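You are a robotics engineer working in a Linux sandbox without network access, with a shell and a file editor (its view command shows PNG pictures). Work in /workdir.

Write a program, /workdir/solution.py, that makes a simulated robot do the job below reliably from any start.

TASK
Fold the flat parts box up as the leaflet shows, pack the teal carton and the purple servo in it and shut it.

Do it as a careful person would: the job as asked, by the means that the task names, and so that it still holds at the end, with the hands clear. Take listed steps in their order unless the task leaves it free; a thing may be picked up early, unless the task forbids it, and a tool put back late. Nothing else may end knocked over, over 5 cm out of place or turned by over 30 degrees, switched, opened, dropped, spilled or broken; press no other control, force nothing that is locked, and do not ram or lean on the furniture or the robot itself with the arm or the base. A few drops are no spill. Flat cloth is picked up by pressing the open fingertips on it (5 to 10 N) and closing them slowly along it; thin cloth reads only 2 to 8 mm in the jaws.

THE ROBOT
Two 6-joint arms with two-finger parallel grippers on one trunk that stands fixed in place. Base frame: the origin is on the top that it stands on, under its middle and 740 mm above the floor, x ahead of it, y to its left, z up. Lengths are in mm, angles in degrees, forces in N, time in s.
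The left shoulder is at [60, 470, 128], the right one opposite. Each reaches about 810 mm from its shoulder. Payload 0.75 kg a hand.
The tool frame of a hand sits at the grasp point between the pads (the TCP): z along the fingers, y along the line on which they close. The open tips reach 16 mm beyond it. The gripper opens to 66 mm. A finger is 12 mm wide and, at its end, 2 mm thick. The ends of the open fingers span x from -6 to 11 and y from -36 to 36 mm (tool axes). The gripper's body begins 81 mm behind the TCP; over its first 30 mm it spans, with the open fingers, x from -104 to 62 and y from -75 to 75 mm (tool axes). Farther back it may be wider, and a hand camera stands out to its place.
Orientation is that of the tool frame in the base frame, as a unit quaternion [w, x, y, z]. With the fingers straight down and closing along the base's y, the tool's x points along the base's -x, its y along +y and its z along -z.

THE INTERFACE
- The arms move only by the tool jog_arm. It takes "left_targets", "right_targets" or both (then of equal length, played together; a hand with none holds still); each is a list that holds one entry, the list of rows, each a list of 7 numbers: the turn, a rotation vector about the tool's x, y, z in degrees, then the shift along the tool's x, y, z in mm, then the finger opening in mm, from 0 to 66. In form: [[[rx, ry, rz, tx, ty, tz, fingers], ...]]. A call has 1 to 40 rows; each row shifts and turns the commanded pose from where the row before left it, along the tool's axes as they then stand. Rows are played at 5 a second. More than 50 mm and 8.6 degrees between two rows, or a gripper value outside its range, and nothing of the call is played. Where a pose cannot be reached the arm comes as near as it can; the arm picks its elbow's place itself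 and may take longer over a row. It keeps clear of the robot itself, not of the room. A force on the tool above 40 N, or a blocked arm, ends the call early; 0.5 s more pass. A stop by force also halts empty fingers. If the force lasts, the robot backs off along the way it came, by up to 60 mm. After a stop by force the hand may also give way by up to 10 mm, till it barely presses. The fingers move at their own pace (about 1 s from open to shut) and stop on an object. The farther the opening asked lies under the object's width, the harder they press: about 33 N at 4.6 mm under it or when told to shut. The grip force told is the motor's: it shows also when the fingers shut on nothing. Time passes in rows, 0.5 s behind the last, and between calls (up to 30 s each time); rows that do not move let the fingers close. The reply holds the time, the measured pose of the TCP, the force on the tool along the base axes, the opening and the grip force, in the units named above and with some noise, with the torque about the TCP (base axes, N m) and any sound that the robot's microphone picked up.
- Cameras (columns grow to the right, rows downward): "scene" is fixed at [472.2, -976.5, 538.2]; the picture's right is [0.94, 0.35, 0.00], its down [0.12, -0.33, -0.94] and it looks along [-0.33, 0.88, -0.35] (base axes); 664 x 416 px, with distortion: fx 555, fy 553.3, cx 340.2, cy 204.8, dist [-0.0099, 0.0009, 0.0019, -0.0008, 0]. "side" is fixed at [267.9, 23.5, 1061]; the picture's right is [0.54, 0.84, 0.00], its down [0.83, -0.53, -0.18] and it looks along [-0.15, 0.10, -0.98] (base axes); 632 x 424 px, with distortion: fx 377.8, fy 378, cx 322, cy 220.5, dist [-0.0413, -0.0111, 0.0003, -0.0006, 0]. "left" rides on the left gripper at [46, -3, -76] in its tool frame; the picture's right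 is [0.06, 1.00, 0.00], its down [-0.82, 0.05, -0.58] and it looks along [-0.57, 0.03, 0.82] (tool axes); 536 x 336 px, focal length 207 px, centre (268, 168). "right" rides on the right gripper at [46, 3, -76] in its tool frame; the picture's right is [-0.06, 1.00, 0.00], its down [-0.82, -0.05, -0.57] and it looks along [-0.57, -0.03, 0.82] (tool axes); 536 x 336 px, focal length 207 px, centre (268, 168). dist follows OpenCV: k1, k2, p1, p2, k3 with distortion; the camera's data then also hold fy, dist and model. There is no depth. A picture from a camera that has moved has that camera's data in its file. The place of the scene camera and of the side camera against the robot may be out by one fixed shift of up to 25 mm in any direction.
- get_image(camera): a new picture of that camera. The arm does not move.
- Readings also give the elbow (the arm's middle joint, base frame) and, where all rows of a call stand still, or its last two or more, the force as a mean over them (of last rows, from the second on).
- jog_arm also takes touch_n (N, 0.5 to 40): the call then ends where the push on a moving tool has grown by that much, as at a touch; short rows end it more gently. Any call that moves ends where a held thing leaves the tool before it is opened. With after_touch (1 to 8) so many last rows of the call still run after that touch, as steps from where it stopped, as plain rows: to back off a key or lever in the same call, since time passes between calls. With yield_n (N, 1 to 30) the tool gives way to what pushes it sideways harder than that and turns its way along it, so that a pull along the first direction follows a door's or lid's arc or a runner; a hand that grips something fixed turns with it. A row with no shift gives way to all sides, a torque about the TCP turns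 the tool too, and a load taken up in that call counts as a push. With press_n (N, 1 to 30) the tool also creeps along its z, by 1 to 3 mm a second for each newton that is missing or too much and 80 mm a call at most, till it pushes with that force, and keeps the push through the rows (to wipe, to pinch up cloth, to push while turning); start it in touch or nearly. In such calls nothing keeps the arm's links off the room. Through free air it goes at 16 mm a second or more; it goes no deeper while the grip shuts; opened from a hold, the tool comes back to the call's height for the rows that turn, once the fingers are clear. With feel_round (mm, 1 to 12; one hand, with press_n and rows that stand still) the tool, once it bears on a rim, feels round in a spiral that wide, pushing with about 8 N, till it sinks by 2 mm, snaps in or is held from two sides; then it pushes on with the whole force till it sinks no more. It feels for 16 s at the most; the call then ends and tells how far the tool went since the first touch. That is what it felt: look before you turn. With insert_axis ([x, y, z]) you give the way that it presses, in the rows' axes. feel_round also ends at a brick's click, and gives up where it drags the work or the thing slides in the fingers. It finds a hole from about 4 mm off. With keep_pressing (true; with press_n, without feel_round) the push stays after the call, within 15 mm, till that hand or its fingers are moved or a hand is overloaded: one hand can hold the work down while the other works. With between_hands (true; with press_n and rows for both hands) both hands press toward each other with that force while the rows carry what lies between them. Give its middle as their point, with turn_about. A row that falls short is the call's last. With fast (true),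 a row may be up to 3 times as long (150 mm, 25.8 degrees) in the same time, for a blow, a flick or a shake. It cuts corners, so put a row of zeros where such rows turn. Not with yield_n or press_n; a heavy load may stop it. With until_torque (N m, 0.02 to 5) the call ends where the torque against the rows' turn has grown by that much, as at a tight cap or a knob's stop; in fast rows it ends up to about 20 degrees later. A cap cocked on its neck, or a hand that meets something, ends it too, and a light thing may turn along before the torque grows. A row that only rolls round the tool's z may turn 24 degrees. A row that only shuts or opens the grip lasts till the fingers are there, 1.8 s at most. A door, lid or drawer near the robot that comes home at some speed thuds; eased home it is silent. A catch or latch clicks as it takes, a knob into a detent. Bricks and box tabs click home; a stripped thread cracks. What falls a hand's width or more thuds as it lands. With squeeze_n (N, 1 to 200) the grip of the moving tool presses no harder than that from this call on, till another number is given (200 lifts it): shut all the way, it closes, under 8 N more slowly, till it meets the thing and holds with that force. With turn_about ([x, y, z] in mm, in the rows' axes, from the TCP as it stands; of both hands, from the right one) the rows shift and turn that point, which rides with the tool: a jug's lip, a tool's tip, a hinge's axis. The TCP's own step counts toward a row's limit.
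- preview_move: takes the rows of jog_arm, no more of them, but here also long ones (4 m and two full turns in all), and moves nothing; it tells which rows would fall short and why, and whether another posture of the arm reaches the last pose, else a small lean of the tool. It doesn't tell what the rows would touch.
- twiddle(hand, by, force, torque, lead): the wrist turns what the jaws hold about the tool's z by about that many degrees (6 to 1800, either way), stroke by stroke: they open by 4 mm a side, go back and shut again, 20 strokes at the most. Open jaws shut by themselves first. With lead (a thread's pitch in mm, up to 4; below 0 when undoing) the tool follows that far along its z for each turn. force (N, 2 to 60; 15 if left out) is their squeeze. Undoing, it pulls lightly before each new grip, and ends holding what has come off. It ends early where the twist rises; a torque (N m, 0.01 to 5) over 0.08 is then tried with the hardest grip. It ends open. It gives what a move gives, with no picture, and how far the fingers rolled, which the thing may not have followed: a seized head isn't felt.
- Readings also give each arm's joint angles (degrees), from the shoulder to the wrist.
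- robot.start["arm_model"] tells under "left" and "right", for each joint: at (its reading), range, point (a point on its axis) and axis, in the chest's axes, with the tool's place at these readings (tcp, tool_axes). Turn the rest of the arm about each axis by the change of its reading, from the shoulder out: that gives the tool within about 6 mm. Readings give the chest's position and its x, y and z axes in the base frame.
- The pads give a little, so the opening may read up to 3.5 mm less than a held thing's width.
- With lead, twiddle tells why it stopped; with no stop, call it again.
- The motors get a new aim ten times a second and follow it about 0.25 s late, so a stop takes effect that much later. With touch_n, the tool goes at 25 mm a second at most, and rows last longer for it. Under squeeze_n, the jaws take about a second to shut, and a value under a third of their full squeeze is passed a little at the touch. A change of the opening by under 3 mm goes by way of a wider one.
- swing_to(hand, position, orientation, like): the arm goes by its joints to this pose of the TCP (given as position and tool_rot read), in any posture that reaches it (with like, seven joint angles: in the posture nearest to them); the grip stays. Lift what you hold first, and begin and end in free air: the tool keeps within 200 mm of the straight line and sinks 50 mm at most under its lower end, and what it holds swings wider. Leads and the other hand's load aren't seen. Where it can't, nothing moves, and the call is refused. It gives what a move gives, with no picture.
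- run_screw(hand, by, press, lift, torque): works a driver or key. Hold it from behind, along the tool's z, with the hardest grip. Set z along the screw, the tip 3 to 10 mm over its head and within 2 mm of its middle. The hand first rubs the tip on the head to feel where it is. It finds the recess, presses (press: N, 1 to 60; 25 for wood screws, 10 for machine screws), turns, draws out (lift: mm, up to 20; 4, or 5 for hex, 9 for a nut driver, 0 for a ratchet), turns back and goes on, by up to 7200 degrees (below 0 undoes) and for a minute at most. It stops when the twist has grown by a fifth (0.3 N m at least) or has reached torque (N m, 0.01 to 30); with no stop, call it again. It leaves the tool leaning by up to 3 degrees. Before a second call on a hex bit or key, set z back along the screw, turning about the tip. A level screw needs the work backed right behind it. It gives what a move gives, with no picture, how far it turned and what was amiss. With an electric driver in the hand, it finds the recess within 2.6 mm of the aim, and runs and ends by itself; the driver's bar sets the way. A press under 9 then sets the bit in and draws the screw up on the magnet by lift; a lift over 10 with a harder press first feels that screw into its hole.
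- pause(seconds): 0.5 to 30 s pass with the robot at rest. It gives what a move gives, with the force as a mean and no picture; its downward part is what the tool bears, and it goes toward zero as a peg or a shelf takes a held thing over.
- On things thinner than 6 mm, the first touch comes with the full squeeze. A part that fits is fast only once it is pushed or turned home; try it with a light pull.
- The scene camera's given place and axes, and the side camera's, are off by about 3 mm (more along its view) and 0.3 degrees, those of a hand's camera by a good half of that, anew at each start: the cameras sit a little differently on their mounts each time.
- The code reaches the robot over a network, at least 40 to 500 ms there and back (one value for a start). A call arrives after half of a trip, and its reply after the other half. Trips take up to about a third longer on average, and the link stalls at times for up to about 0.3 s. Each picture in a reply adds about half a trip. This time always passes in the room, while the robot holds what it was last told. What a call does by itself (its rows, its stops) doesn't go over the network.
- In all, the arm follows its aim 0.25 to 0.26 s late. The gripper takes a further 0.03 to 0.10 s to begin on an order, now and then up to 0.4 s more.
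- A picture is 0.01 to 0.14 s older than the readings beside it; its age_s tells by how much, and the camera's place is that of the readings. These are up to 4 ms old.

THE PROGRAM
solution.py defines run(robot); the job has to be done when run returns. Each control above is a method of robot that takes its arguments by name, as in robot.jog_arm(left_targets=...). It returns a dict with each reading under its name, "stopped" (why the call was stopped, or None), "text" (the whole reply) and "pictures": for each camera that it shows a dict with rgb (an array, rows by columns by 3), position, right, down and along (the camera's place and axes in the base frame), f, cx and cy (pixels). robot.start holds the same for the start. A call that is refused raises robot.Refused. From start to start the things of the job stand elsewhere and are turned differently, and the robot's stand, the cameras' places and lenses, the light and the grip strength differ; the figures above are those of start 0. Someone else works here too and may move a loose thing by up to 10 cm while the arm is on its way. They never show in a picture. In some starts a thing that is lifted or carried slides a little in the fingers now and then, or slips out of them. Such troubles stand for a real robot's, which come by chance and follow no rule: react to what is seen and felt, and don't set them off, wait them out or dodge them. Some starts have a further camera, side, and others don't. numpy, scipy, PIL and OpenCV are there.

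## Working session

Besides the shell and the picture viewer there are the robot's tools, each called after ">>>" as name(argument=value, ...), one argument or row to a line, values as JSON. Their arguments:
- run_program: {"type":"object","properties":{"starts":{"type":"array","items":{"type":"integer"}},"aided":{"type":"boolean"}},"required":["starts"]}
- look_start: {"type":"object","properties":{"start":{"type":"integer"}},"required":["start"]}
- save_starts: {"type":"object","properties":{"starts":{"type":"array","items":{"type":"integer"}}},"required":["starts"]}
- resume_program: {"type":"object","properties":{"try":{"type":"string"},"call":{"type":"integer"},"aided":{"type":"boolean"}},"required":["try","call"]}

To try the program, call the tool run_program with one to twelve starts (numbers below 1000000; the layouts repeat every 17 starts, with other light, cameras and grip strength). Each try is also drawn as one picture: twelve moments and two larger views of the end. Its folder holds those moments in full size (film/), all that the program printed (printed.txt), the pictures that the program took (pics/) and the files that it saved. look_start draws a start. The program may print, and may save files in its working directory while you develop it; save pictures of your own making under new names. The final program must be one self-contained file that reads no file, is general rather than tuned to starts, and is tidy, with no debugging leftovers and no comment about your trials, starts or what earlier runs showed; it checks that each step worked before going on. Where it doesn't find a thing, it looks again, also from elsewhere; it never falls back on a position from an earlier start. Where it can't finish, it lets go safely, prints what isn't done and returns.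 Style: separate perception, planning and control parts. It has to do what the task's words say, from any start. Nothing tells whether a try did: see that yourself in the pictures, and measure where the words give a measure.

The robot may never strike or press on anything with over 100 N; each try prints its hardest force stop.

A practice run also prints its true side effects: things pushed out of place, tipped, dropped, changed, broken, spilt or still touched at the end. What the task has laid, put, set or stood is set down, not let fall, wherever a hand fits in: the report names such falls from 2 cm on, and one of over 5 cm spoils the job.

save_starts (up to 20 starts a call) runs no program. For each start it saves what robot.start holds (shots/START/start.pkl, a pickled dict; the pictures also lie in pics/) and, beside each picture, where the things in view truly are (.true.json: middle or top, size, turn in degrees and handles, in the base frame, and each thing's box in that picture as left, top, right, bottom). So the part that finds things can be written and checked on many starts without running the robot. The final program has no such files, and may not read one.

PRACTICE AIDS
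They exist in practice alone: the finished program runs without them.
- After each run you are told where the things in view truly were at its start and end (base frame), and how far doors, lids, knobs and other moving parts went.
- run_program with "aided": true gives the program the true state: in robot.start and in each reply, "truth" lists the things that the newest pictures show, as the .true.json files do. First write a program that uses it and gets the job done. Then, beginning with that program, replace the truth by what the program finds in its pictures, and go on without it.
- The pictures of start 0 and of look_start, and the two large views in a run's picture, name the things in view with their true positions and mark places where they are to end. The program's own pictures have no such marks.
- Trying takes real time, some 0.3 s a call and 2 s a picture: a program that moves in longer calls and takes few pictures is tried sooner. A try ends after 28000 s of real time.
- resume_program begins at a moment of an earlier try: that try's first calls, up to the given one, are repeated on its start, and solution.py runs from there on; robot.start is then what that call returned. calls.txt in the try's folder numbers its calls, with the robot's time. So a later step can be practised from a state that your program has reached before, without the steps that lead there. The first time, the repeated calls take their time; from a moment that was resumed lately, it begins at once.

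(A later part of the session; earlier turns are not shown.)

>>> run_program(
  starts=[46,50,53,56,57,38,44,47],
  aided=true,
)

```text
start 46: the program ran to its end; ended at 387 s after 240 calls; force stops 0; side effects: post box back is still touched; picture: runs/066_start46/film.png
truly, at the start (base frame, mm): flat parts box middle [150.0, -128.0, 2.0], turned 172.0 degrees; teal carton middle [18.0, 239.0, 8.0], turned 15.0 degrees; flat parts box inside top [150.0, -130.0, 3.0], turned 172.0 degrees; purple servo middle [119.0, 213.0, 10.0], turned -28.0 degrees; flat parts box left front ear middle [285.0, -39.0, 2.0], turned to -0.0 degrees (shut 90.0, open 0.0); flat parts box left side middle [270.0, -146.0, 2.0], turned to 0.0 degrees (shut 90.0, open 0.0); box leaflet middle [475.0, -232.0, 133.0], turned -89.0 degrees; red t-shirt middle [337.0, 247.0, 40.0]; flat parts box front wall middle [167.0, -19.0, 2.0], turned to -0.0 degrees (shut 90.0, open 0.0); white basket middle [325.0, 265.0, 30.0], turned -90.0 degrees; flat parts box wall top middle [171.0, 13.0, 2.0], turned to -0.0 degrees (shut 90.0, open 0.0); flat parts box inner wall middle [176.0, 45.0, 2.0], turned to -0.0 degrees (shut 90.0, open 0.0); flat parts box left back ear middle [254.0, -252.0, 2.0], turned to 0.0 degrees (shut 90.0, open 0.0); flat parts box back wall middle [134.0, -238.0, 2.0], turned to -0.0 degrees (shut 90.0, open 0.0); flat parts box right front ear middle [47.0, -4.0, 2.0], turned to -0.0 degrees (shut 90.0, open 0.0); flat parts box right side middle [31.0, -111.0, 2.0], turned to -0.0 degrees (shut 90.0, open 0.0)
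truly, at the end (base frame, mm): flat parts box middle [176.0, -206.0, 2.0], turned 164.0 degrees; teal carton middle [18.0, 239.0, 8.0], turned 15.0 degrees; flat parts box inside top [176.0, -208.0, 3.0], turned 164.0 degrees; purple servo middle [119.0, 213.0, 10.0], turned -28.0 degrees; flat parts box back wall middle [146.0, -313.0, 2.0], turned to 0.0 degrees (shut 90.0, open 0.0); flat parts box left back ear middle [220.0, -302.0, 36.0], turned to 85.2 degrees (shut 90.0, open 0.0); flat parts box right back ear middle [89.0, -266.0, 35.0], turned to 82.6 degrees (shut 90.0, open 0.0); flat parts box right front ear middle [117.0, -77.0, 31.0], turned to 7.3 degrees (shut 90.0, open 0.0); flat parts box front wall middle [207.0, -99.0, 2.0], turned to -0.0 degrees (shut 90.0, open 0.0); flat parts box wall top middle [216.0, -68.0, 2.0], turned to 0.0 degrees (shut 90.0, open 0.0); flat parts box left side middle [270.0, -233.0, 30.0], turned to 78.0 degrees (shut 90.0, open 0.0); flat parts box inner wall middle [224.0, -38.0, 2.0], turned to -0.0 degrees (shut 90.0, open 0.0); flat parts box right side middle [84.0, -180.0, 30.0], turned to 81.3 degrees (shut 90.0, open 0.0); flat parts box left front ear middle [264.0, -149.0, 36.0], turned to 87.8 degrees (shut 90.0, open 0.0); flat parts box lid middle [117.0, -414.0, 2.0], turned to -0.0 degrees (shut 90.0, open 0.0); flat parts box left lid wing middle [221.0, -447.0, 2.0], turned to 0.2 degrees (shut 90.0, open 0.0)
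truly, parts that move: flat parts box left front ear turns from 90 (shut) to 0 (open) degrees: -0 at the start, -71.7 to 158.2 on the way, 87.8 at the end; flat parts box left side turns from 90 (shut) to 0 (open) degrees: 0 at the start, 0 to 159 on the way, 78 at the end; flat parts box front wall turns from 90 (shut) to 0 (open) degrees: -0 at the start, -0.1 to 0.5 on the way, -0 at the end; flat parts box wall top turns from 90 (shut) to 0 (open) degrees: -0 at the start, -0 to 0.1 on the way, 0 at the end; flat parts box inner wall turns from 90 (shut) to 0 (open) degrees: -0 at the start, -0 to -0 on the way, -0 at the end; flat parts box left back ear turns from 90 (shut) to 0 (open) degrees: 0 at the start, -71.6 to 153.2 on the way, 85.2 at the end; flat parts box back wall turns from 90 (shut) to 0 (open) degrees: -0 at the start, -0.5 to 0.1 on the way, 0 at the end; flat parts box right front ear turns from 90 (shut) to 0 (open) degrees: -0 at the start, -17.3 to 7.3 on the way, 7.3 at the end

start 50: the program ran to its end; ended at 696 s after 430 calls; force stops 2, the hardest at 40 N; side effects: post box back is still touched; picture: runs/066_start50/film.png
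truly, at the start (base frame, mm): flat parts box middle [117.0, -163.0, 2.0], turned -179.0 degrees; teal carton middle [145.0, 144.0, 8.0], turned -62.0 degrees; flat parts box inside top [117.0, -165.0, 3.0], turned -179.0 degrees; purple servo middle [2.0, 213.0, 10.0], turned 125.0 degrees; red t-shirt middle [337.0, 247.0, 40.0]; white basket middle [325.0, 265.0, 30.0], turned -90.0 degrees; flat parts box left front ear middle [236.0, -54.0, 2.0], turned to -0.0 degrees (shut 90.0, open 0.0); flat parts box left side middle [238.0, -162.0, 2.0], turned to 0.0 degrees (shut 90.0, open 0.0); box leaflet middle [458.0, -215.0, 133.0], turned -110.0 degrees; flat parts box front wall middle [116.0, -53.0, 2.0], turned to -0.0 degrees (shut 90.0, open 0.0); flat parts box wall top middle [116.0, -20.0, 2.0], turned to -0.0 degrees (shut 90.0, open 0.0); flat parts box inner wall middle [115.0, 12.0, 2.0], turned to -0.0 degrees (shut 90.0, open 0.0); flat parts box left back ear middle [239.0, -270.0, 2.0], turned to 0.0 degrees (shut 90.0, open 0.0); flat parts box back wall middle [118.0, -274.0, 2.0], turned to -0.0 degrees (shut 90.0, open 0.0); flat parts box right front ear middle [-5.0, -57.0, 2.0], turned to -0.0 degrees (shut 90.0, open 0.0); flat parts box right side middle [-3.0, -165.0, 2.0], turned to -0.0 degrees (shut 90.0, open 0.0)
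truly, at the end (base frame, mm): flat parts box middle [173.0, -92.0, 2.0], turned 177.0 degrees; teal carton middle [145.0, 144.0, 8.0], turned -62.0 degrees; flat parts box inside top [173.0, -94.0, 3.0], turned 177.0 degrees; purple servo middle [2.0, 213.0, 10.0], turned 125.0 degrees; flat parts box back wall middle [167.0, -203.0, 1.0], turned to 0.1 degrees (shut 90.0, open 0.0); flat parts box right back ear middle [97.0, -169.0, 38.0], turned to 84.8 degrees (shut 90.0, open 0.0); flat parts box left back ear middle [230.0, -174.0, 29.0], turned to 88.5 degrees (shut 90.0, open 0.0); flat parts box inner wall middle [180.0, 40.0, 47.0], turned to 53.2 degrees (shut 90.0, open 0.0); flat parts box left front ear middle [238.0, -17.0, 30.0], turned to 88.9 degrees (shut 90.0, open 0.0); flat parts box front wall middle [179.0, 18.0, 8.0], turned to 12.3 degrees (shut 90.0, open 0.0); flat parts box wall top middle [181.0, 48.0, 17.0], turned to 43.8 degrees (shut 90.0, open 0.0); flat parts box right front ear middle [99.0, 10.0, 36.0], turned to 47.2 degrees (shut 90.0, open 0.0); flat parts box right side middle [73.0, -87.0, 29.0], turned to 72.7 degrees (shut 90.0, open 0.0); flat parts box left side middle [264.0, -97.0, 31.0], turned to 91.9 degrees (shut 90.0, open 0.0); flat parts box lid middle [162.0, -308.0, 2.0], turned to -0.0 degrees (shut 90.0, open 0.0); flat parts box right lid wing middle [52.0, -306.0, 2.0], turned to 0.2 degrees (shut 90.0, open 0.0)
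truly, parts that move: flat parts box left front ear turns from 90 (shut) to 0 (open) degrees: -0 at the start, -78.9 to 161.1 on the way, 88.9 at the end; flat parts box left side turns from 90 (shut) to 0 (open) degrees: 0 at the start, 0 to 161.7 on the way, 91.9 at the end; flat parts box front wall turns from 90 (shut) to 0 (open) degrees: -0 at the start, -0.1 to 92.7 on the way, 12.3 at the end; flat parts box wall top turns from 90 (shut) to 0 (open) degrees: -0 at the start, -0 to 97.2 on the way, 43.8 at the end; flat parts box inner wall turns from 90 (shut) to 0 (open) degrees: -0 at the start, -0 to 116.8 on the way, 53.2 at the end; flat parts box left back ear turns from 90 (shut) to 0 (open) degrees: 0 at the start, -78.9 to 160.3 on the way, 88.5 at the end; flat parts box back wall turns from 90 (shut) to 0 (open) degrees: -0 at the start, -1.7 to 2.6 on the way, 0.1 at the end; flat parts box right front ear turns from 90 (shut) to 0 (open) degrees: -0 at the start, -27.4 to 152.4 on the way, 47.2 at the end

start 53: the program ran to its end; ended at 671 s after 439 calls; force stops 1, the hardest at 47 N; side effects: post box back is still touched; picture: runs/066_start53/film.png
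truly, at the start (base frame, mm): flat parts box middle [117.0, -204.0, 2.0], turned 173.0 degrees; teal carton middle [10.0, 172.0, 8.0], turned -75.0 degrees; flat parts box inside top [117.0, -206.0, 3.0], turned 173.0 degrees; purple servo middle [141.0, 80.0, 10.0], turned -123.0 degrees; flat parts box left back ear middle [224.0, -325.0, 2.0], turned to 0.0 degrees (shut 90.0, open 0.0); flat parts box left lid wing middle [200.0, -435.0, 2.0], turned to 0.0 degrees (shut 90.0, open 0.0); box leaflet middle [462.0, -192.0, 133.0], turned -83.0 degrees; flat parts box left side middle [237.0, -218.0, 2.0], turned to 0.0 degrees (shut 90.0, open 0.0); flat parts box back wall middle [104.0, -314.0, 2.0], turned to -0.0 degrees (shut 90.0, open 0.0); red t-shirt middle [337.0, 247.0, 40.0]; white basket middle [325.0, 265.0, 30.0], turned -90.0 degrees; flat parts box lid middle [92.0, -419.0, 2.0], turned to 0.0 degrees (shut 90.0, open 0.0); flat parts box left front ear middle [249.0, -111.0, 2.0], turned to -0.0 degrees (shut 90.0, open 0.0); flat parts box lid flap middle [80.0, -519.0, 2.0], turned to 0.0 degrees (shut 90.0, open 0.0); flat parts box front wall middle [130.0, -94.0, 2.0], turned to -0.0 degrees (shut 90.0, open 0.0); flat parts box right back ear middle [-15.0, -297.0, 2.0], turned to 0.0 degrees (shut 90.0, open 0.0)
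truly, at the end (base frame, mm): flat parts box middle [163.0, -112.0, 2.0], turned -180.0 degrees; teal carton middle [10.0, 172.0, 8.0], turned -75.0 degrees; flat parts box inside top [163.0, -114.0, 3.0], turned -180.0 degrees; purple servo middle [96.0, 261.0, 10.0], turned -89.0 degrees; flat parts box back wall middle [164.0, -223.0, 1.0], turned to 0.1 degrees (shut 90.0, open 0.0); flat parts box right back ear middle [101.0, -193.0, 31.0], turned to 85.4 degrees (shut 90.0, open 0.0); flat parts box left back ear middle [225.0, -192.0, 30.0], turned to 85.7 degrees (shut 90.0, open 0.0); flat parts box inner wall middle [162.0, 25.0, 45.0], turned to 65.5 degrees (shut 90.0, open 0.0); flat parts box left front ear middle [224.0, -30.0, 30.0], turned to 83.9 degrees (shut 90.0, open 0.0); flat parts box front wall middle [163.0, -2.0, 7.0], turned to 11.3 degrees (shut 90.0, open 0.0); flat parts box wall top middle [162.0, 29.0, 15.0], turned to 27.3 degrees (shut 90.0, open 0.0); flat parts box right front ear middle [99.0, -26.0, 31.0], turned to 74.9 degrees (shut 90.0, open 0.0); flat parts box right side middle [71.0, -112.0, 31.0], turned to 89.3 degrees (shut 90.0, open 0.0); flat parts box left side middle [254.0, -112.0, 31.0], turned to 91.1 degrees (shut 90.0, open 0.0); flat parts box lid middle [164.0, -328.0, 2.0], turned to -0.0 degrees (shut 90.0, open 0.0); flat parts box right lid wing middle [55.0, -332.0, 2.0], turned to 0.2 degrees (shut 90.0, open 0.0)
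truly, parts that move: flat parts box left back ear turns from 90 (shut) to 0 (open) degrees: 0 at the start, -77.4 to 156.9 on the way, 85.7 at the end; flat parts box left lid wing turns from 90 (shut) to 0 (open) degrees: 0 at the start, 0 to 0.1 on the way, 0.1 at the end; flat parts box left side turns from 90 (shut) to 0 (open) degrees: 0 at the start, 0 to 160.8 on the way, 91.1 at the end; flat parts box back wall turns from 90 (shut) to 0 (open) degrees: -0 at the start, -1.5 to 0.7 on the way, 0.1 at the end; flat parts box lid turns from 90 (shut) to 0 (open) degrees: 0 at the start, -0.5 to 0.5 on the way, -0 at the end; flat parts box left front ear turns from 90 (shut) to 0 (open) degrees: -0 at the start, -77.5 to 154 on the way, 83.9 at the end; flat parts box lid flap turns from 90 (shut) to 0 (open) degrees: 0 at the start, 0 to 0 on the way, 0 at the end; flat parts box front wall turns from 90 (shut) to 0 (open) degrees: -0 at the start, -0.2 to 90.5 on the way, 11.3 at the end

start 56: the program crashed; ended at 537 s after 317 calls; force stops 3, the hardest at 47 N; side effects: post box is still touched; picture: runs/066_start56/film.png
truly, at the start (base frame, mm): flat parts box middle [15.0, 208.0, 2.0], turned 12.0 degrees; teal carton middle [134.0, -162.0, 8.0], turned 127.0 degrees; flat parts box inside top [15.0, 209.0, 3.0], turned 12.0 degrees; purple servo middle [20.0, -163.0, 10.0], turned 43.0 degrees; flat parts box right front ear middle [155.0, 128.0, 2.0], turned to -0.0 degrees (shut 90.0, open 0.0); flat parts box inner wall middle [52.0, 36.0, 2.0], turned to -0.0 degrees (shut 90.0, open 0.0); flat parts box wall top middle [45.0, 68.0, 2.0], turned to -0.0 degrees (shut 90.0, open 0.0); flat parts box front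 wall middle [38.0, 99.0, 2.0], turned to -0.0 degrees (shut 90.0, open 0.0); flat parts box right side middle [133.0, 233.0, 2.0], turned to -0.0 degrees (shut 90.0, open 0.0); flat parts box right back ear middle [110.0, 338.0, 2.0], turned to 0.0 degrees (shut 90.0, open 0.0); flat parts box left front ear middle [-80.0, 77.0, 2.0], turned to -0.0 degrees (shut 90.0, open 0.0)
truly, at the end (base frame, mm): flat parts box middle [157.0, 141.0, 2.0], turned 18.0 degrees; teal carton middle [134.0, -162.0, 8.0], turned 127.0 degrees; flat parts box inside top [156.0, 142.0, 3.0], turned 18.0 degrees; purple servo middle [20.0, -163.0, 10.0], turned 43.0 degrees; flat parts box left back ear middle [73.0, 197.0, 29.0], turned to 86.5 degrees (shut 90.0, open 0.0); flat parts box back wall middle [122.0, 246.0, 2.0], turned to 0.1 degrees (shut 90.0, open 0.0); flat parts box left side middle [71.0, 112.0, 31.0], turned to 91.9 degrees (shut 90.0, open 0.0); flat parts box left front ear middle [124.0, 47.0, 30.0], turned to 88.3 degrees (shut 90.0, open 0.0); flat parts box right back ear middle [197.0, 240.0, 36.0], turned to 83.8 degrees (shut 90.0, open 0.0); flat parts box front wall middle [189.0, 42.0, 20.0], turned to 40.1 degrees (shut 90.0, open 0.0); flat parts box wall top middle [197.0, 19.0, 41.0], turned to 0.4 degrees (shut 90.0, open 0.0); flat parts box right side middle [250.0, 172.0, 30.0], turned to 76.7 degrees (shut 90.0, open 0.0); flat parts box inner wall middle [205.0, -4.0, 62.0], turned to 0.6 degrees (shut 90.0, open 0.0); flat parts box right front ear middle [249.0, 85.0, 36.0], turned to 82.6 degrees (shut 90.0, open 0.0); flat parts box lid middle [88.0, 346.0, 2.0], turned to -0.1 degrees (shut 90.0, open 0.0); flat parts box left lid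 wing middle [-17.0, 315.0, 2.0], turned to 0.2 degrees (shut 90.0, open 0.0)
truly, parts that move: flat parts box right front ear turns from 90 (shut) to 0 (open) degrees: -0 at the start, -42.4 to 151.9 on the way, 82.6 at the end; flat parts box inner wall turns from 90 (shut) to 0 (open) degrees: -0 at the start, -0.3 to 12.7 on the way, 0.6 at the end; flat parts box wall top turns from 90 (shut) to 0 (open) degrees: -0 at the start, -0.4 to 13.4 on the way, 0.4 at the end; flat parts box front wall turns from 90 (shut) to 0 (open) degrees: -0 at the start, -0.1 to 90 on the way, 40.1 at the end; flat parts box right side turns from 90 (shut) to 0 (open) degrees: -0 at the start, -0 to 150.4 on the way, 76.7 at the end; flat parts box right back ear turns from 90 (shut) to 0 (open) degrees: 0 at the start, -42.3 to 153.8 on the way, 83.8 at the end; flat parts box left front ear turns from 90 (shut) to 0 (open) degrees: -0 at the start, -72.1 to 154.3 on the way, 88.3 at the end; flat parts box back wall turns from 90 (shut) to 0 (open) degrees: -0 at the start, -1 to 0.7 on the way, 0.1 at the end
Traceback (most recent call last):
  File "solution.py", line 5, in run
    stages(j,*span()); peek(j,'scene')
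    ~~~~~~^^^^^^^^^^^
  File "<string>", line 80, in stages
  File "/workdir/tmp/built.py", line 1597, in advance
    self.insist(self.far, "a side does not stand", self.set_side, s)
    ~~~~~~~~~~~^^^^^^^^^^^^^^^^^^^^^^^^^^^^^^^^^^^^^^^^^^^^^^^^^^^^^
  File "/workdir/tmp/built.py", line 1038, in insist
    if step(*arguments, attempt):
       ~~~~^^^^^^^^^^^^^^^^^^^^^
  File "/workdir/tmp/built.py", line 1586, in set_side
    self.hover(hand, lambda: finger(120, 95, OPEN), height=95)
    ~~~~~~~~~~^^^^^^^^^^^^^^^^^^^^^^^^^^^^^^^^^^^^^^^^^^^^^^^^
  File "/workdir/tmp/built.py", line 1015, in hover
    self.arms.travel(hand, aimed, height)
    ~~~~~~~~~~~~~~~~^^^^^^^^^^^^^^^^^^^^^
  File "/workdir/tmp/built.py", line 805, in travel
    if self.move(hand, path, step=48, free=True) or self.is_near(hand, there, 15):
       ~~~~~~~~~^^^^^^^^^^^^^^^^^^^^^^^^^^^^^^^^
  File "<string>", line 31, in move
RuntimeError: dev: too many failed moves

start 57: the program ran to its end; ended at 968 s after 500 calls; force stops 1, the hardest at 40 N; side effects: post box is still touched; picture: runs/066_start57/film.png
truly, at the start (base frame, mm): flat parts box middle [23.0, 208.0, 2.0], turned -26.0 degrees; teal carton middle [152.0, -66.0, 8.0], turned 69.0 degrees; flat parts box inside top [23.0, 210.0, 3.0], turned -26.0 degrees; purple servo middle [41.0, -166.0, 10.0], turned -139.0 degrees; flat parts box right lid wing middle [216.0, 359.0, 2.0], turned to 0.0 degrees (shut 90.0, open 0.0); flat parts box lid flap middle [159.0, 494.0, 2.0], turned to 0.0 degrees (shut 90.0, open 0.0); flat parts box lid middle [116.0, 403.0, 2.0], turned to 0.0 degrees (shut 90.0, open 0.0); flat parts box right back ear middle [178.0, 253.0, 2.0], turned to 0.0 degrees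 (shut 90.0, open 0.0)
truly, at the end (base frame, mm): flat parts box middle [160.0, 44.0, 1.0], turned 0.0 degrees; teal carton middle [84.0, -271.0, 8.0], turned 88.0 degrees; flat parts box inside top [160.0, 46.0, 3.0], turned 0.0 degrees; purple servo middle [41.0, -166.0, 10.0], turned -139.0 degrees; flat parts box inner wall middle [160.0, -31.0, 33.0], turned to 104.8 degrees (shut 90.0, open 0.0); flat parts box front wall middle [160.0, -38.0, 31.0], turned to 89.7 degrees (shut 90.0, open 0.0); flat parts box wall top middle [160.0, -34.0, 60.0], turned to 74.2 degrees (shut 90.0, open 0.0); flat parts box right front ear middle [222.0, -34.0, 30.0], turned to 89.6 degrees (shut 90.0, open 0.0); flat parts box right side middle [251.0, 45.0, 31.0], turned to 90.9 degrees (shut 90.0, open 0.0); flat parts box left front ear middle [99.0, -35.0, 30.0], turned to 89.6 degrees (shut 90.0, open 0.0); flat parts box left side middle [69.0, 43.0, 31.0], turned to 91.1 degrees (shut 90.0, open 0.0); flat parts box lid flap middle [159.0, 184.0, 212.0], turned to -9.7 degrees (shut 90.0, open 0.0); flat parts box left back ear middle [98.0, 119.0, 30.0], turned to 95.6 degrees (shut 90.0, open 0.0); flat parts box right back ear middle [221.0, 124.0, 30.0], turned to 87.2 degrees (shut 90.0, open 0.0); flat parts box back wall middle [159.0, 149.0, 19.0], turned to 35.8 degrees (shut 90.0, open 0.0); flat parts box right lid wing middle [247.0, 154.0, 116.0], turned to 87.7 degrees (shut 90.0, open 0.0)
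truly, parts that move: flat parts box right lid wing turns from 90 (shut) to 0 (open) degrees: 0 at the start, 0 to 146.7 on the way, 87.7 at the end; flat parts box lid flap turns from 90 (shut) to 0 (open) degrees: 0 at the start, -29.5 to 35 on the way, -9.7 at the end; flat parts box lid turns from 90 (shut) to 0 (open) degrees: 0 at the start, -3.1 to 96.9 on the way, 53 at the end; flat parts box right back ear turns from 90 (shut) to 0 (open) degrees: 0 at the start, -74.8 to 155.2 on the way, 87.2 at the end; flat parts box back wall turns from 90 (shut) to 0 (open) degrees: -0 at the start, -1.1 to 86.5 on the way, 35.8 at the end; flat parts box right side turns from 90 (shut) to 0 (open) degrees: -0 at the start, -0 to 160 on the way, 90.9 at the end; flat parts box right front ear turns from 90 (shut) to 0 (open) degrees: -0 at the start, -74.9 to 148.1 on the way, 89.6 at the end; flat parts box left back ear turns from 90 (shut) to 0 (open) degrees: 0 at the start, -61.4 to 172 on the way, 95.6 at the end

start 38: the program ran to its end; ended at 585 s after 354 calls; force stops 5, the hardest at 52 N; side effects: post box is still touched; post box inner is still touched; picture: runs/066_start38/film.png
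truly, at the start (base frame, mm): flat parts box middle [182.0, -202.0, 2.0], turned -176.0 degrees; teal carton middle [59.0, 181.0, 8.0], turned -84.0 degrees; flat parts box inside top [182.0, -204.0, 3.0], turned -176.0 degrees; purple servo middle [138.0, 244.0, 10.0], turned -82.0 degrees; box leaflet middle [470.0, -198.0, 133.0], turned -81.0 degrees; flat parts box left back ear middle [310.0, -300.0, 2.0], turned to 0.0 degrees (shut 90.0, open 0.0); red t-shirt middle [337.0, 247.0, 40.0]; flat parts box left side middle [303.0, -193.0, 2.0], turned to 0.0 degrees (shut 90.0, open 0.0); flat parts box left lid wing middle [308.0, -413.0, 2.0], turned to 0.0 degrees (shut 90.0, open 0.0); white basket middle [325.0, 265.0, 30.0], turned -90.0 degrees; flat parts box back wall middle [191.0, -312.0, 2.0], turned to -0.0 degrees (shut 90.0, open 0.0); flat parts box left front ear middle [294.0, -86.0, 2.0], turned to -0.0 degrees (shut 90.0, open 0.0); flat parts box inner wall middle [169.0, -27.0, 2.0], turned to -0.0 degrees (shut 90.0, open 0.0); flat parts box lid middle [198.0, -418.0, 2.0], turned to 0.0 degrees (shut 90.0, open 0.0); flat parts box wall top middle [172.0, -59.0, 2.0], turned to -0.0 degrees (shut 90.0, open 0.0); flat parts box front wall middle [174.0, -91.0, 2.0], turned to -0.0 degrees (shut 90.0, open 0.0)
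truly, at the end (base frame, mm): flat parts box middle [174.0, -125.0, 1.0], turned 174.0 degrees; teal carton middle [59.0, 181.0, 8.0], turned -84.0 degrees; flat parts box inside top [174.0, -126.0, 3.0], turned 174.0 degrees; purple servo middle [138.0, 244.0, 10.0], turned -82.0 degrees; flat parts box inner wall middle [185.0, -21.0, 45.0], turned to 13.6 degrees (shut 90.0, open 0.0); flat parts box right back ear middle [105.0, -199.0, 30.0], turned to 85.2 degrees (shut 90.0, open 0.0); flat parts box wall top middle [188.0, 6.0, 28.0], turned to 111.6 degrees (shut 90.0, open 0.0); flat parts box front wall middle [185.0, -17.0, 14.0], turned to 25.0 degrees (shut 90.0, open 0.0); flat parts box back wall middle [163.0, -235.0, 2.0], turned to 0.1 degrees (shut 90.0, open 0.0); flat parts box right front ear middle [121.0, -41.0, 30.0], turned to 91.6 degrees (shut 90.0, open 0.0); flat parts box left front ear middle [243.0, -52.0, 30.0], turned to 87.8 degrees (shut 90.0, open 0.0); flat parts box left back ear middle [227.0, -210.0, 30.0], turned to 86.6 degrees (shut 90.0, open 0.0); flat parts box right side middle [84.0, -115.0, 31.0], turned to 90.8 degrees (shut 90.0, open 0.0); flat parts box left side middle [264.0, -134.0, 31.0], turned to 91.8 degrees (shut 90.0, open 0.0); flat parts box lid middle [152.0, -340.0, 2.0], turned to -0.1 degrees (shut 90.0, open 0.0); flat parts box right lid wing middle [43.0, -332.0, 2.0], turned to 0.1 degrees (shut 90.0, open 0.0)
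truly, parts that move: flat parts box left back ear turns from 90 (shut) to 0 (open) degrees: 0 at the start, -78.7 to 157.9 on the way, 86.6 at the end; flat parts box left side turns from 90 (shut) to 0 (open) degrees: 0 at the start, 0 to 161.2 on the way, 91.8 at the end; flat parts box left lid wing turns from 90 (shut) to 0 (open) degrees: 0 at the start, 0 to 0.1 on the way, 0.1 at the end; flat parts box back wall turns from 90 (shut) to 0 (open) degrees: -0 at the start, -1.6 to 1.7 on the way, 0.1 at the end; flat parts box left front ear turns from 90 (shut) to 0 (open) degrees: -0 at the start, -78.7 to 156.3 on the way, 87.8 at the end; flat parts box inner wall turns from 90 (shut) to 0 (open) degrees: -0 at the start, -1.6 to 98.2 on the way, 13.6 at the end; flat parts box lid turns from 90 (shut) to 0 (open) degrees: 0 at the start, -0.6 to 0.2 on the way, -0.1 at the end; flat parts box wall top turns from 90 (shut) to 0 (open) degrees: -0 at the start, -0 to 117.4 on the way, 111.6 at the end

start 44: the program ran to its end; ended at 537 s after 273 calls; force stops 4, the hardest at 43 N; side effects: post box is still touched; picture: runs/066_start44/film.png
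truly, at the start (base frame, mm): flat parts box middle [100.0, -156.0, 2.0], turned -177.0 degrees; teal carton middle [80.0, 209.0, 8.0], turned -31.0 degrees; flat parts box inside top [100.0, -157.0, 3.0], turned -177.0 degrees; purple servo middle [123.0, 84.0, 10.0], turned -149.0 degrees; box leaflet middle [481.0, -187.0, 133.0], turned -102.0 degrees; flat parts box left side middle [220.0, -150.0, 2.0], turned to 0.0 degrees (shut 90.0, open 0.0); red t-shirt middle [337.0, 247.0, 40.0]; flat parts box left back ear middle [225.0, -258.0, 2.0], turned to 0.0 degrees (shut 90.0, open 0.0); flat parts box left front ear middle [216.0, -43.0, 2.0], turned to -0.0 degrees (shut 90.0, open 0.0); white basket middle [325.0, 265.0, 30.0], turned -90.0 degrees; flat parts box left lid wing middle [219.0, -370.0, 2.0], turned to 0.0 degrees (shut 90.0, open 0.0); flat parts box back wall middle [105.0, -266.0, 2.0], turned to -0.0 degrees (shut 90.0, open 0.0); flat parts box front wall middle [95.0, -45.0, 2.0], turned to -0.0 degrees (shut 90.0, open 0.0); flat parts box wall top middle [94.0, -13.0, 2.0], turned to -0.0 degrees (shut 90.0, open 0.0); flat parts box inner wall middle [92.0, 19.0, 2.0], turned to -0.0 degrees (shut 90.0, open 0.0); flat parts box lid middle [109.0, -372.0, 2.0], turned to 0.0 degrees (shut 90.0, open 0.0)
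truly, at the end (base frame, mm): flat parts box middle [182.0, -234.0, 2.0], turned 178.0 degrees; teal carton middle [80.0, 209.0, 8.0], turned -31.0 degrees; flat parts box inside top [182.0, -236.0, 3.0], turned 178.0 degrees; purple servo middle [14.0, 298.0, 10.0], turned 97.0 degrees; flat parts box right back ear middle [108.0, -307.0, 37.0], turned to 96.3 degrees (shut 90.0, open 0.0); flat parts box back wall middle [179.0, -345.0, 2.0], turned to 0.1 degrees (shut 90.0, open 0.0); flat parts box left back ear middle [249.0, -313.0, 36.0], turned to 91.1 degrees (shut 90.0, open 0.0); flat parts box right side middle [82.0, -231.0, 30.0], turned to 74.2 degrees (shut 90.0, open 0.0); flat parts box left side middle [280.0, -237.0, 30.0], turned to 77.0 degrees (shut 90.0, open 0.0); flat parts box right front ear middle [113.0, -152.0, 37.0], turned to 86.6 degrees (shut 90.0, open 0.0); flat parts box left front ear middle [253.0, -155.0, 36.0], turned to 84.3 degrees (shut 90.0, open 0.0); flat parts box wall top middle [186.0, -91.0, 2.0], turned to -0.0 degrees (shut 90.0, open 0.0); flat parts box front wall middle [185.0, -123.0, 2.0], turned to 0.0 degrees (shut 90.0, open 0.0); flat parts box inner wall middle [186.0, -59.0, 2.0], turned to 0.1 degrees (shut 90.0, open 0.0); flat parts box lid middle [176.0, -450.0, 2.0], turned to -0.1 degrees (shut 90.0, open 0.0); flat parts box right lid wing middle [66.0, -451.0, 2.0], turned to 0.1 degrees (shut 90.0, open 0.0)
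truly, parts that move: flat parts box left side turns from 90 (shut) to 0 (open) degrees: 0 at the start, 0 to 161 on the way, 77 at the end; flat parts box left back ear turns from 90 (shut) to 0 (open) degrees: 0 at the start, -76.7 to 163.6 on the way, 91.1 at the end; flat parts box left front ear turns from 90 (shut) to 0 (open) degrees: -0 at the start, -76.7 to 151.7 on the way, 84.3 at the end; flat parts box left lid wing turns from 90 (shut) to 0 (open) degrees: 0 at the start, 0 to 0.1 on the way, 0.1 at the end; flat parts box back wall turns from 90 (shut) to 0 (open) degrees: -0 at the start, -1.2 to 0.2 on the way, 0.1 at the end; flat parts box front wall turns from 90 (shut) to 0 (open) degrees: -0 at the start, -0.1 to 14.4 on the way, 0 at the end; flat parts box wall top turns from 90 (shut) to 0 (open) degrees: -0 at the start, -0.3 to 14.4 on the way, -0 at the end; flat parts box inner wall turns from 90 (shut) to 0 (open) degrees: -0 at the start, -0.3 to 13.6 on the way, 0.1 at the end

start 47: the program ran to its end; ended at 801 s after 495 calls; force stops 3, the hardest at 41 N; side effects: post box is still touched; picture: runs/066_start47/film.png
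truly, at the start (base frame, mm): flat parts box middle [115.0, -226.0, 2.0], turned 172.0 degrees; teal carton middle [33.0, 198.0, 8.0], turned 1.0 degrees; flat parts box inside top [115.0, -228.0, 3.0], turned 172.0 degrees; purple servo middle [134.0, 230.0, 10.0], turned -148.0 degrees; flat parts box left back ear middle [219.0, -350.0, 2.0], turned to 0.0 degrees (shut 90.0, open 0.0); box leaflet middle [423.0, -190.0, 133.0], turned -92.0 degrees; flat parts box left side middle [234.0, -243.0, 2.0], turned to 0.0 degrees (shut 90.0, open 0.0); flat parts box left lid wing middle [193.0, -459.0, 2.0], turned to 0.0 degrees (shut 90.0, open 0.0); red t-shirt middle [337.0, 247.0, 40.0]; flat parts box back wall middle [100.0, -336.0, 2.0], turned to -0.0 degrees (shut 90.0, open 0.0); white basket middle [325.0, 265.0, 30.0], turned -90.0 degrees; flat parts box lid middle [85.0, -441.0, 2.0], turned to 0.0 degrees (shut 90.0, open 0.0); flat parts box left front ear middle [249.0, -136.0, 2.0], turned to -0.0 degrees (shut 90.0, open 0.0); flat parts box lid flap middle [71.0, -541.0, 2.0], turned to 0.0 degrees (shut 90.0, open 0.0); flat parts box front wall middle [130.0, -117.0, 2.0], turned to -0.0 degrees (shut 90.0, open 0.0); folded blue t-shirt middle [320.0, -678.0, 31.0], turned -89.0 degrees
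truly, at the end (base frame, mm): flat parts box middle [182.0, -126.0, 2.0], turned -177.0 degrees; teal carton middle [33.0, 198.0, 8.0], turned 1.0 degrees; flat parts box inside top [182.0, -127.0, 3.0], turned -177.0 degrees; purple servo middle [134.0, 230.0, 10.0], turned -148.0 degrees; flat parts box right back ear middle [124.0, -207.0, 30.0], turned to 89.4 degrees (shut 90.0, open 0.0); flat parts box back wall middle [187.0, -236.0, 2.0], turned to 0.1 degrees (shut 90.0, open 0.0); flat parts box left front ear middle [239.0, -44.0, 30.0], turned to 88.9 degrees (shut 90.0, open 0.0); flat parts box left back ear middle [247.0, -201.0, 29.0], turned to 88.5 degrees (shut 90.0, open 0.0); flat parts box inner wall middle [174.0, 21.0, 49.0], turned to 22.9 degrees (shut 90.0, open 0.0); flat parts box front wall middle [176.0, -16.0, 8.0], turned to 13.1 degrees (shut 90.0, open 0.0); flat parts box wall top middle [174.0, 14.0, 18.0], turned to 44.4 degrees (shut 90.0, open 0.0); flat parts box right side middle [91.0, -130.0, 31.0], turned to 90.6 degrees (shut 90.0, open 0.0); flat parts box right front ear middle [116.0, -48.0, 30.0], turned to 84.8 degrees (shut 90.0, open 0.0); flat parts box left side middle [272.0, -121.0, 31.0], turned to 91.9 degrees (shut 90.0, open 0.0); flat parts box lid middle [193.0, -342.0, 2.0], turned to -0.1 degrees (shut 90.0, open 0.0); flat parts box right lid wing middle [84.0, -351.0, 2.0], turned to 0.1 degrees (shut 90.0, open 0.0)
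truly, parts that move: flat parts box left back ear turns from 90 (shut) to 0 (open) degrees: 0 at the start, -78.9 to 160.5 on the way, 88.5 at the end; flat parts box left side turns from 90 (shut) to 0 (open) degrees: 0 at the start, 0 to 162 on the way, 91.9 at the end; flat parts box left lid wing turns from 90 (shut) to 0 (open) degrees: 0 at the start, 0 to 0.3 on the way, 0.3 at the end; flat parts box back wall turns from 90 (shut) to 0 (open) degrees: -0 at the start, -1.8 to 4 on the way, 0.1 at the end; flat parts box lid turns from 90 (shut) to 0 (open) degrees: 0 at the start, -0.3 to 0.3 on the way, -0.1 at the end; flat parts box left front ear turns from 90 (shut) to 0 (open) degrees: -0 at the start, -78.8 to 158.2 on the way, 88.9 at the end; flat parts box lid flap turns from 90 (shut) to 0 (open) degrees: 0 at the start, 0 to 0 on the way, 0 at the end; flat parts box front wall turns from 90 (shut) to 0 (open) degrees: -0 at the start, -0.1 to 90.5 on the way, 13.1 at the end
```

```bash
cd /workdir; grep "==\|UNF\|SNAG" runs/066*/log.txt | sed 's/runs.066_//; s/.log.txt//' | cut -c1-130 | awk -F: '{ if ($1!=p) {printf "\n%s: ", $1; p=$1}; $1=""; printf "%s |", $0}' | sed 's/== //g; s/call //g'
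```

```text
start38:  survey 0 t0 | clear_work_place 4 t7 | fold_sides 7 t19 | fold_back_ears 120 t196 | fold_front_ears 138 t234 | fold_front 223 t360 | advance 256 t427 | tuck_inner_wall 273 t460 |   SNAG the left hand could not get to its place |   SNAG the left hand could not get to its place | UNFINISHED the tabs of the inner wall are not home  the left hand could not get to its place |
start44:  survey 0 t0 | clear_work_place 4 t7 | fold_sides 23 t50 | fold_back_ears 129 t238 | fold_front_ears 149 t280 | fold_front 183 t346 | UNFINISHED the front wall does not rise |
start46:  survey 0 t0 | clear_work_place 4 t7 | fold_sides 5 t16 | fold_back_ears 158 t251 | fold_front_ears 178 t292 |   SNAG the left hand was held up on its way |   SNAG the left hand was held up on its way |   SNAG the left hand was held up on its way | UNFINISHED a front ear is not turned in |
start47:  survey 0 t0 | clear_work_place 4 t7 | fold_sides 5 t17 | fold_back_ears 211 t340 | fold_front_ears 232 t383 | fold_front 267 t448 | advance 286 t487 | tuck_inner_wall 305 t522 | UNFINISHED the tabs of the inner wall are not home |
start50:  survey 0 t0 | clear_work_place 4 t7 | fold_sides 7 t20 | fold_back_ears 145 t231 | fold_front_ears 165 t271 | fold_front 201 t335 | advance 220 t375 | tuck_inner_wall 238 t408 | UNFINISHED the tabs of the inner wall are not home |
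start53:  survey 0 t0 | clear_work_place 4 t7 | fold_sides 25 t44 | fold_back_ears 147 t218 | fold_front_ears 165 t253 | fold_front 198 t308 | advance 240 t392 | tuck_inner_wall 256 t422 | UNFINISHED the tabs of the inner wall are not home |
start56:  survey 0 t0 | clear_work_place 4 t7 | fold_sides 9 t24 | fold_back_ears 127 t206 | fold_front_ears 146 t245 |   SNAG the right hand was held up on its way |   SNAG the right hand was held up on its way | fold_front 212 t339 | advance 297 t506 |   SNAG the right hand was held up on its way |
start57:  survey 0 t0 | clear_work_place 4 t7 | fold_sides 25 t49 | fold_back_ears 248 t404 | fold_front_ears 267 t448 | fold_front 304 t518 | advance 343 t601 | tuck_inner_wall 362 t636 | tip_tray 400 t690 | raise_back_wall 437 t760 | fold_wings 455 t809 | UNFINISHED a wing of the lid is not folded |
```

```bash
cd /workdir; sed -n '/== fold_front /,$p' runs/066_start57/log.txt | sed 's/  */ /g' | cut -c1-170
```

```text
== fold_front call 304 t518
 L54r 32/87 (171 207 -1) T(173 207 -1) e--=87/92
 L55r 19/53 (171 207 -1) T(173 207 -1) e--=87/92
 >raise_1555 t539 s-=76 s+=79 e--=87 e+-=83 front=0 top=-0 inner=-0 (3 -150 54) F(-3 -15 -2) g66 lean(0 -7) T(174 207 1 0 0)
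 L56r 9/16 (172 207 -1) T(174 207 0) e--=87/92 top=-0/2[7]
 followed 20
 >raise_1569 t558 s-=76 s+=79 e--=87 e+-=83 front=0 top=-1 inner=20 (3 -34 103) F(-4 -24 -4) g66 lean(0 -24) T(177 214 1 2 0)
 L57r 28/66 (173 211 1) T(177 214 2) e--=87/92 front=0/4[15] top=-1/8 inner=20/8
 L58r 33/87 (174 211 1) T(177 214 2) e--=87/92 top=-1/6 inner=20/6
 L59r 25/50 (174 211 1) T(177 214 2) e--=87/92 top=-1/7 inner=20/8
 >raise_1555 t580 s-=76 s+=79 e--=87 e+-=83 front=13 top=8 inner=37 (1 -139 55) F(-4 -21 -2) g66 lean(0 -7) T(177 213 2 2 0)
 L60r 8/22 (175 206 1) T(177 213 2) e--=87/92 top=1/16[3] inner=22/16
 followed 28
 >raise_1569 t598 s-=76 s+=79 e--=87 e+-=87 front=81 top=9 inner=39 (3 -33 107) F(-5 -23 -2) g66 lean(-0 -24) T(177 213 1 2 0)
 L61r 30/65 (174 209 2) T(177 213 2) e--=87/92 front=42/44[12] top=1/8 inner=22/8
== advance call 343 t601
 slid (-14 -84) rest (1 3) lead (-6 6 -2) (6 -11 8)
 holds left 14 (-3 10 19)
 L62r 55/118 (162 129 -1) T(163 139 0) e--=87/92 front=38/44 top=1/8 inner=21/8
 L63r 51/106 (161 131 -0) T(163 139 0) s-=92/90 front=38/44 top=1/8 inner=21/8
== tuck_inner_wall call 362 t636
 L64r 56/119 (161 132 -0) T(163 138 0) s+=92/92 e+-=88/84 front=38/42 top=1/9 inner=21/6
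 >roll_i1623 t656 s-=92 s+=92 e--=90 e+-=90 front=90 top=56 inner=47 (1 -80 55) F(-1 -13 4) g56 lean(-0 -19) T(163 138 1 0 0)
 >roll_i1628 t659 s-=91 s+=91 e--=90 e+-=90 front=86 top=75 inner=61 (-4 -78 35) F(0 6 8) g59 lean(-0 -16) T(163 138 1 0 0)
 >roll_i1639 t663 s-=91 s+=91 e--=90 e+-=90 front=88 top=76 inner=79 (4 -71 30) F(-4 -21 10) g26 lean(-0 -5) T(163 138 1 0 0)
 >roll_i1646 t668 s-=91 s+=91 e--=90 e+-=90 front=90 top=70 inner=110 (5 -77 30) F(1 -3 11) g9 lean(-1 -4) T(163 139 1 0 0)
 L65r 59/136 (165 131 -0) T(163 139 1) e--=90/91 e+-=90/84 front=90/90 top=74/90 inner=105/90
 SOUND heard: click, click
#398 seat_tabs1667 F (-1 -75 63) lag(-1 2 4) F(2 5 25) g66 heard: click, click
 >seat_t1668 t689 s-=91 s+=91 e--=90 e+-=90 front=90 top=79 inner=100 (-1 -75 63) F(2 5 25) g66 lean(0 -11) T(163 139 1 1 0)
== tip_tray call 400 t690
 L66l 40/83 (159 134 1) T(163 139 1) e+-=90/84 top=79/90 inner=100/90
 >rock_t1698 t703 back=0 lid=-0 w-=0 (-1 -78 26) F(0 -3 7) g8 lean(-0 0) T(163 140 2 1 0)
 >rock_t1705 t712 back=79 lid=1 w-=0 (-1 90 163) F(-0 -1 8) g9 lean(-0 84) T(158 107 83 -2 80)
 L67l 35/75 (158 27 -0) T(160 33 1) e+-=90/84 top=77/90 inner=102/90 back=15/12[10] lid=-3/3
 L68l 38/80 (158 27 0) T(160 33 1) e+-=90/84 top=77/90 inner=102/90 lid=-3/3
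 >rock_t1698 t736 back=15 lid=-3 w+=-0 (0 -80 32) F(1 -2 7) g8 lean(-0 0) T(160 31 2 1 0)
 >rock_t1705 t744 back=77 lid=4 w+=-0 (-1 91 166) F(0 -2 6) g9 lean(0 84) T(157 101 87 -1 81)
 L69l 36/76 (158 27 -0) T(160 34 0) e+-=90/84 top=74/90 inner=105/90 back=28/25[7]
== raise_back_wall call 437 t760
 L70r 30/66 (160 28 0) T(160 34 0) e+-=90/84 top=74/90 inner=105/90 lid=-1/3
 holds right 22 (0 -2 25)
 L71l 63/129 (162 29 0) T(161 36 0) e+-=90/84 top=74/90 inner=105/90
 >steer_1742 t780 back=25 lid=1 flap=35 (-2 287 114) F(5 -4 2) g2 lean(0 26) T(161 38 1 1 0)
 >steer_1744 t789 back=12 lid=97 flap=-0 (-1 86 181) F(-3 11 -3) g2 lean(0 -18) T(161 38 1 1 0)
 >steer_1747 t797 back=86 lid=34 flap=-19 (0 12 217) F(-4 18 -11) g2 lean(0 -9) T(161 39 2 1 0)
 L72l 41/81 (161 30 0) T(161 39 1) e+-=90/84 top=74/90 inner=105/90 back=46/44 lid=50/49[6]
== fold_wings call 455 t809
 L73l 42/85 (158 30 0) T(161 39 1) e+-=90/84 top=74/90 inner=105/90
 >twist_1773 t821 back=46 lid=51 w-=1 (-130 115 152) F(-1 -1 6) g2 lean(-0 -3) T(161 39 1 1 0)
 >twist_1775 t828 lid=52 flap=-30 w-=143 (-49 97 147) F(3 -5 3) g5 lean(0 -5) T(157 43 1 4 0)
 L74l 84/178 (158 32 0) T(158 44 4) e+-=90/84 top=74/90 inner=105/90 back=40/44 w-=85/93[7]
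 L75l 28/62 (160 35 1) T(158 44 4) e+-=90/84 top=74/90 inner=105/90 w-~93
 >twist_1773 t855 back=40 flap=0 w+=0 (128 117 150) F(7 -10 2) g2 lean(0 -4) T(158 44 1 4 0)
 >twist_1775 t862 lid=54 flap=-22 w+=146 (56 100 147) F(3 -8 4) g6 lean(-0 -4) T(161 45 1 1 0)
 L76l 70/165 (160 35 1) T(160 45 2) e+-=90/84 top=74/90 inner=105/90 back=38/43 lid~45 flap=-5/3 w+=87/80[1]
 L77l 80/170 (160 35 1) T(160 45 2) e+-=90/84 top=74/90 inner=105/90 back=38/43 flap=-5/3 w+=87/79
 >twist_1773 t887 lid=53 flap=-5 w+=80 (97 87 153) F(2 -2 4) g2 lean(-0 2) T(160 45 1 2 0)
 >twist_1775 t891 lid=49 flap=-22 w+=142 (60 115 152) F(5 -5 7) g6 lean(-0 1) T(160 45 1 1 0)
 L78l 83/181 (160 35 1) T(160 44 1) e+-=90/84 top=74/90 inner=105/90 back=37/43 flap=-9/3 w+=87/76[2]
 L79l 71/160 (160 35 1) T(160 44 1) e+-=90/84 top=74/90 inner=105/90 back=37/43 flap=-9/3 w+=87/76
 >twist_1773 t926 lid=50 flap=-9 w+=78 (101 91 157) F(2 1 2) g2 lean(-0 3) T(160 45 1 1 0)
 >twist_1775 t930 lid=54 flap=-24 w+=146 (56 115 151) F(4 -6 7) g6 lean(-0 2) T(160 44 1 1 0)
 L80l 86/175 (159 35 1) T(160 44 0) e+-=90/84 top=74/90 inner=105/90 back=36/43 lid~40 flap=-10/3 w+=88/76[2]
UNFINISHED a wing of the lid is not folded
 peek scene ('(160 44 1 0)', 0) inner=105 front=90 top=74 e+-=90 s+=91 e--=90 s-=91 flap=-10 e-+=96 e++=87 back=36 w+=88
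```

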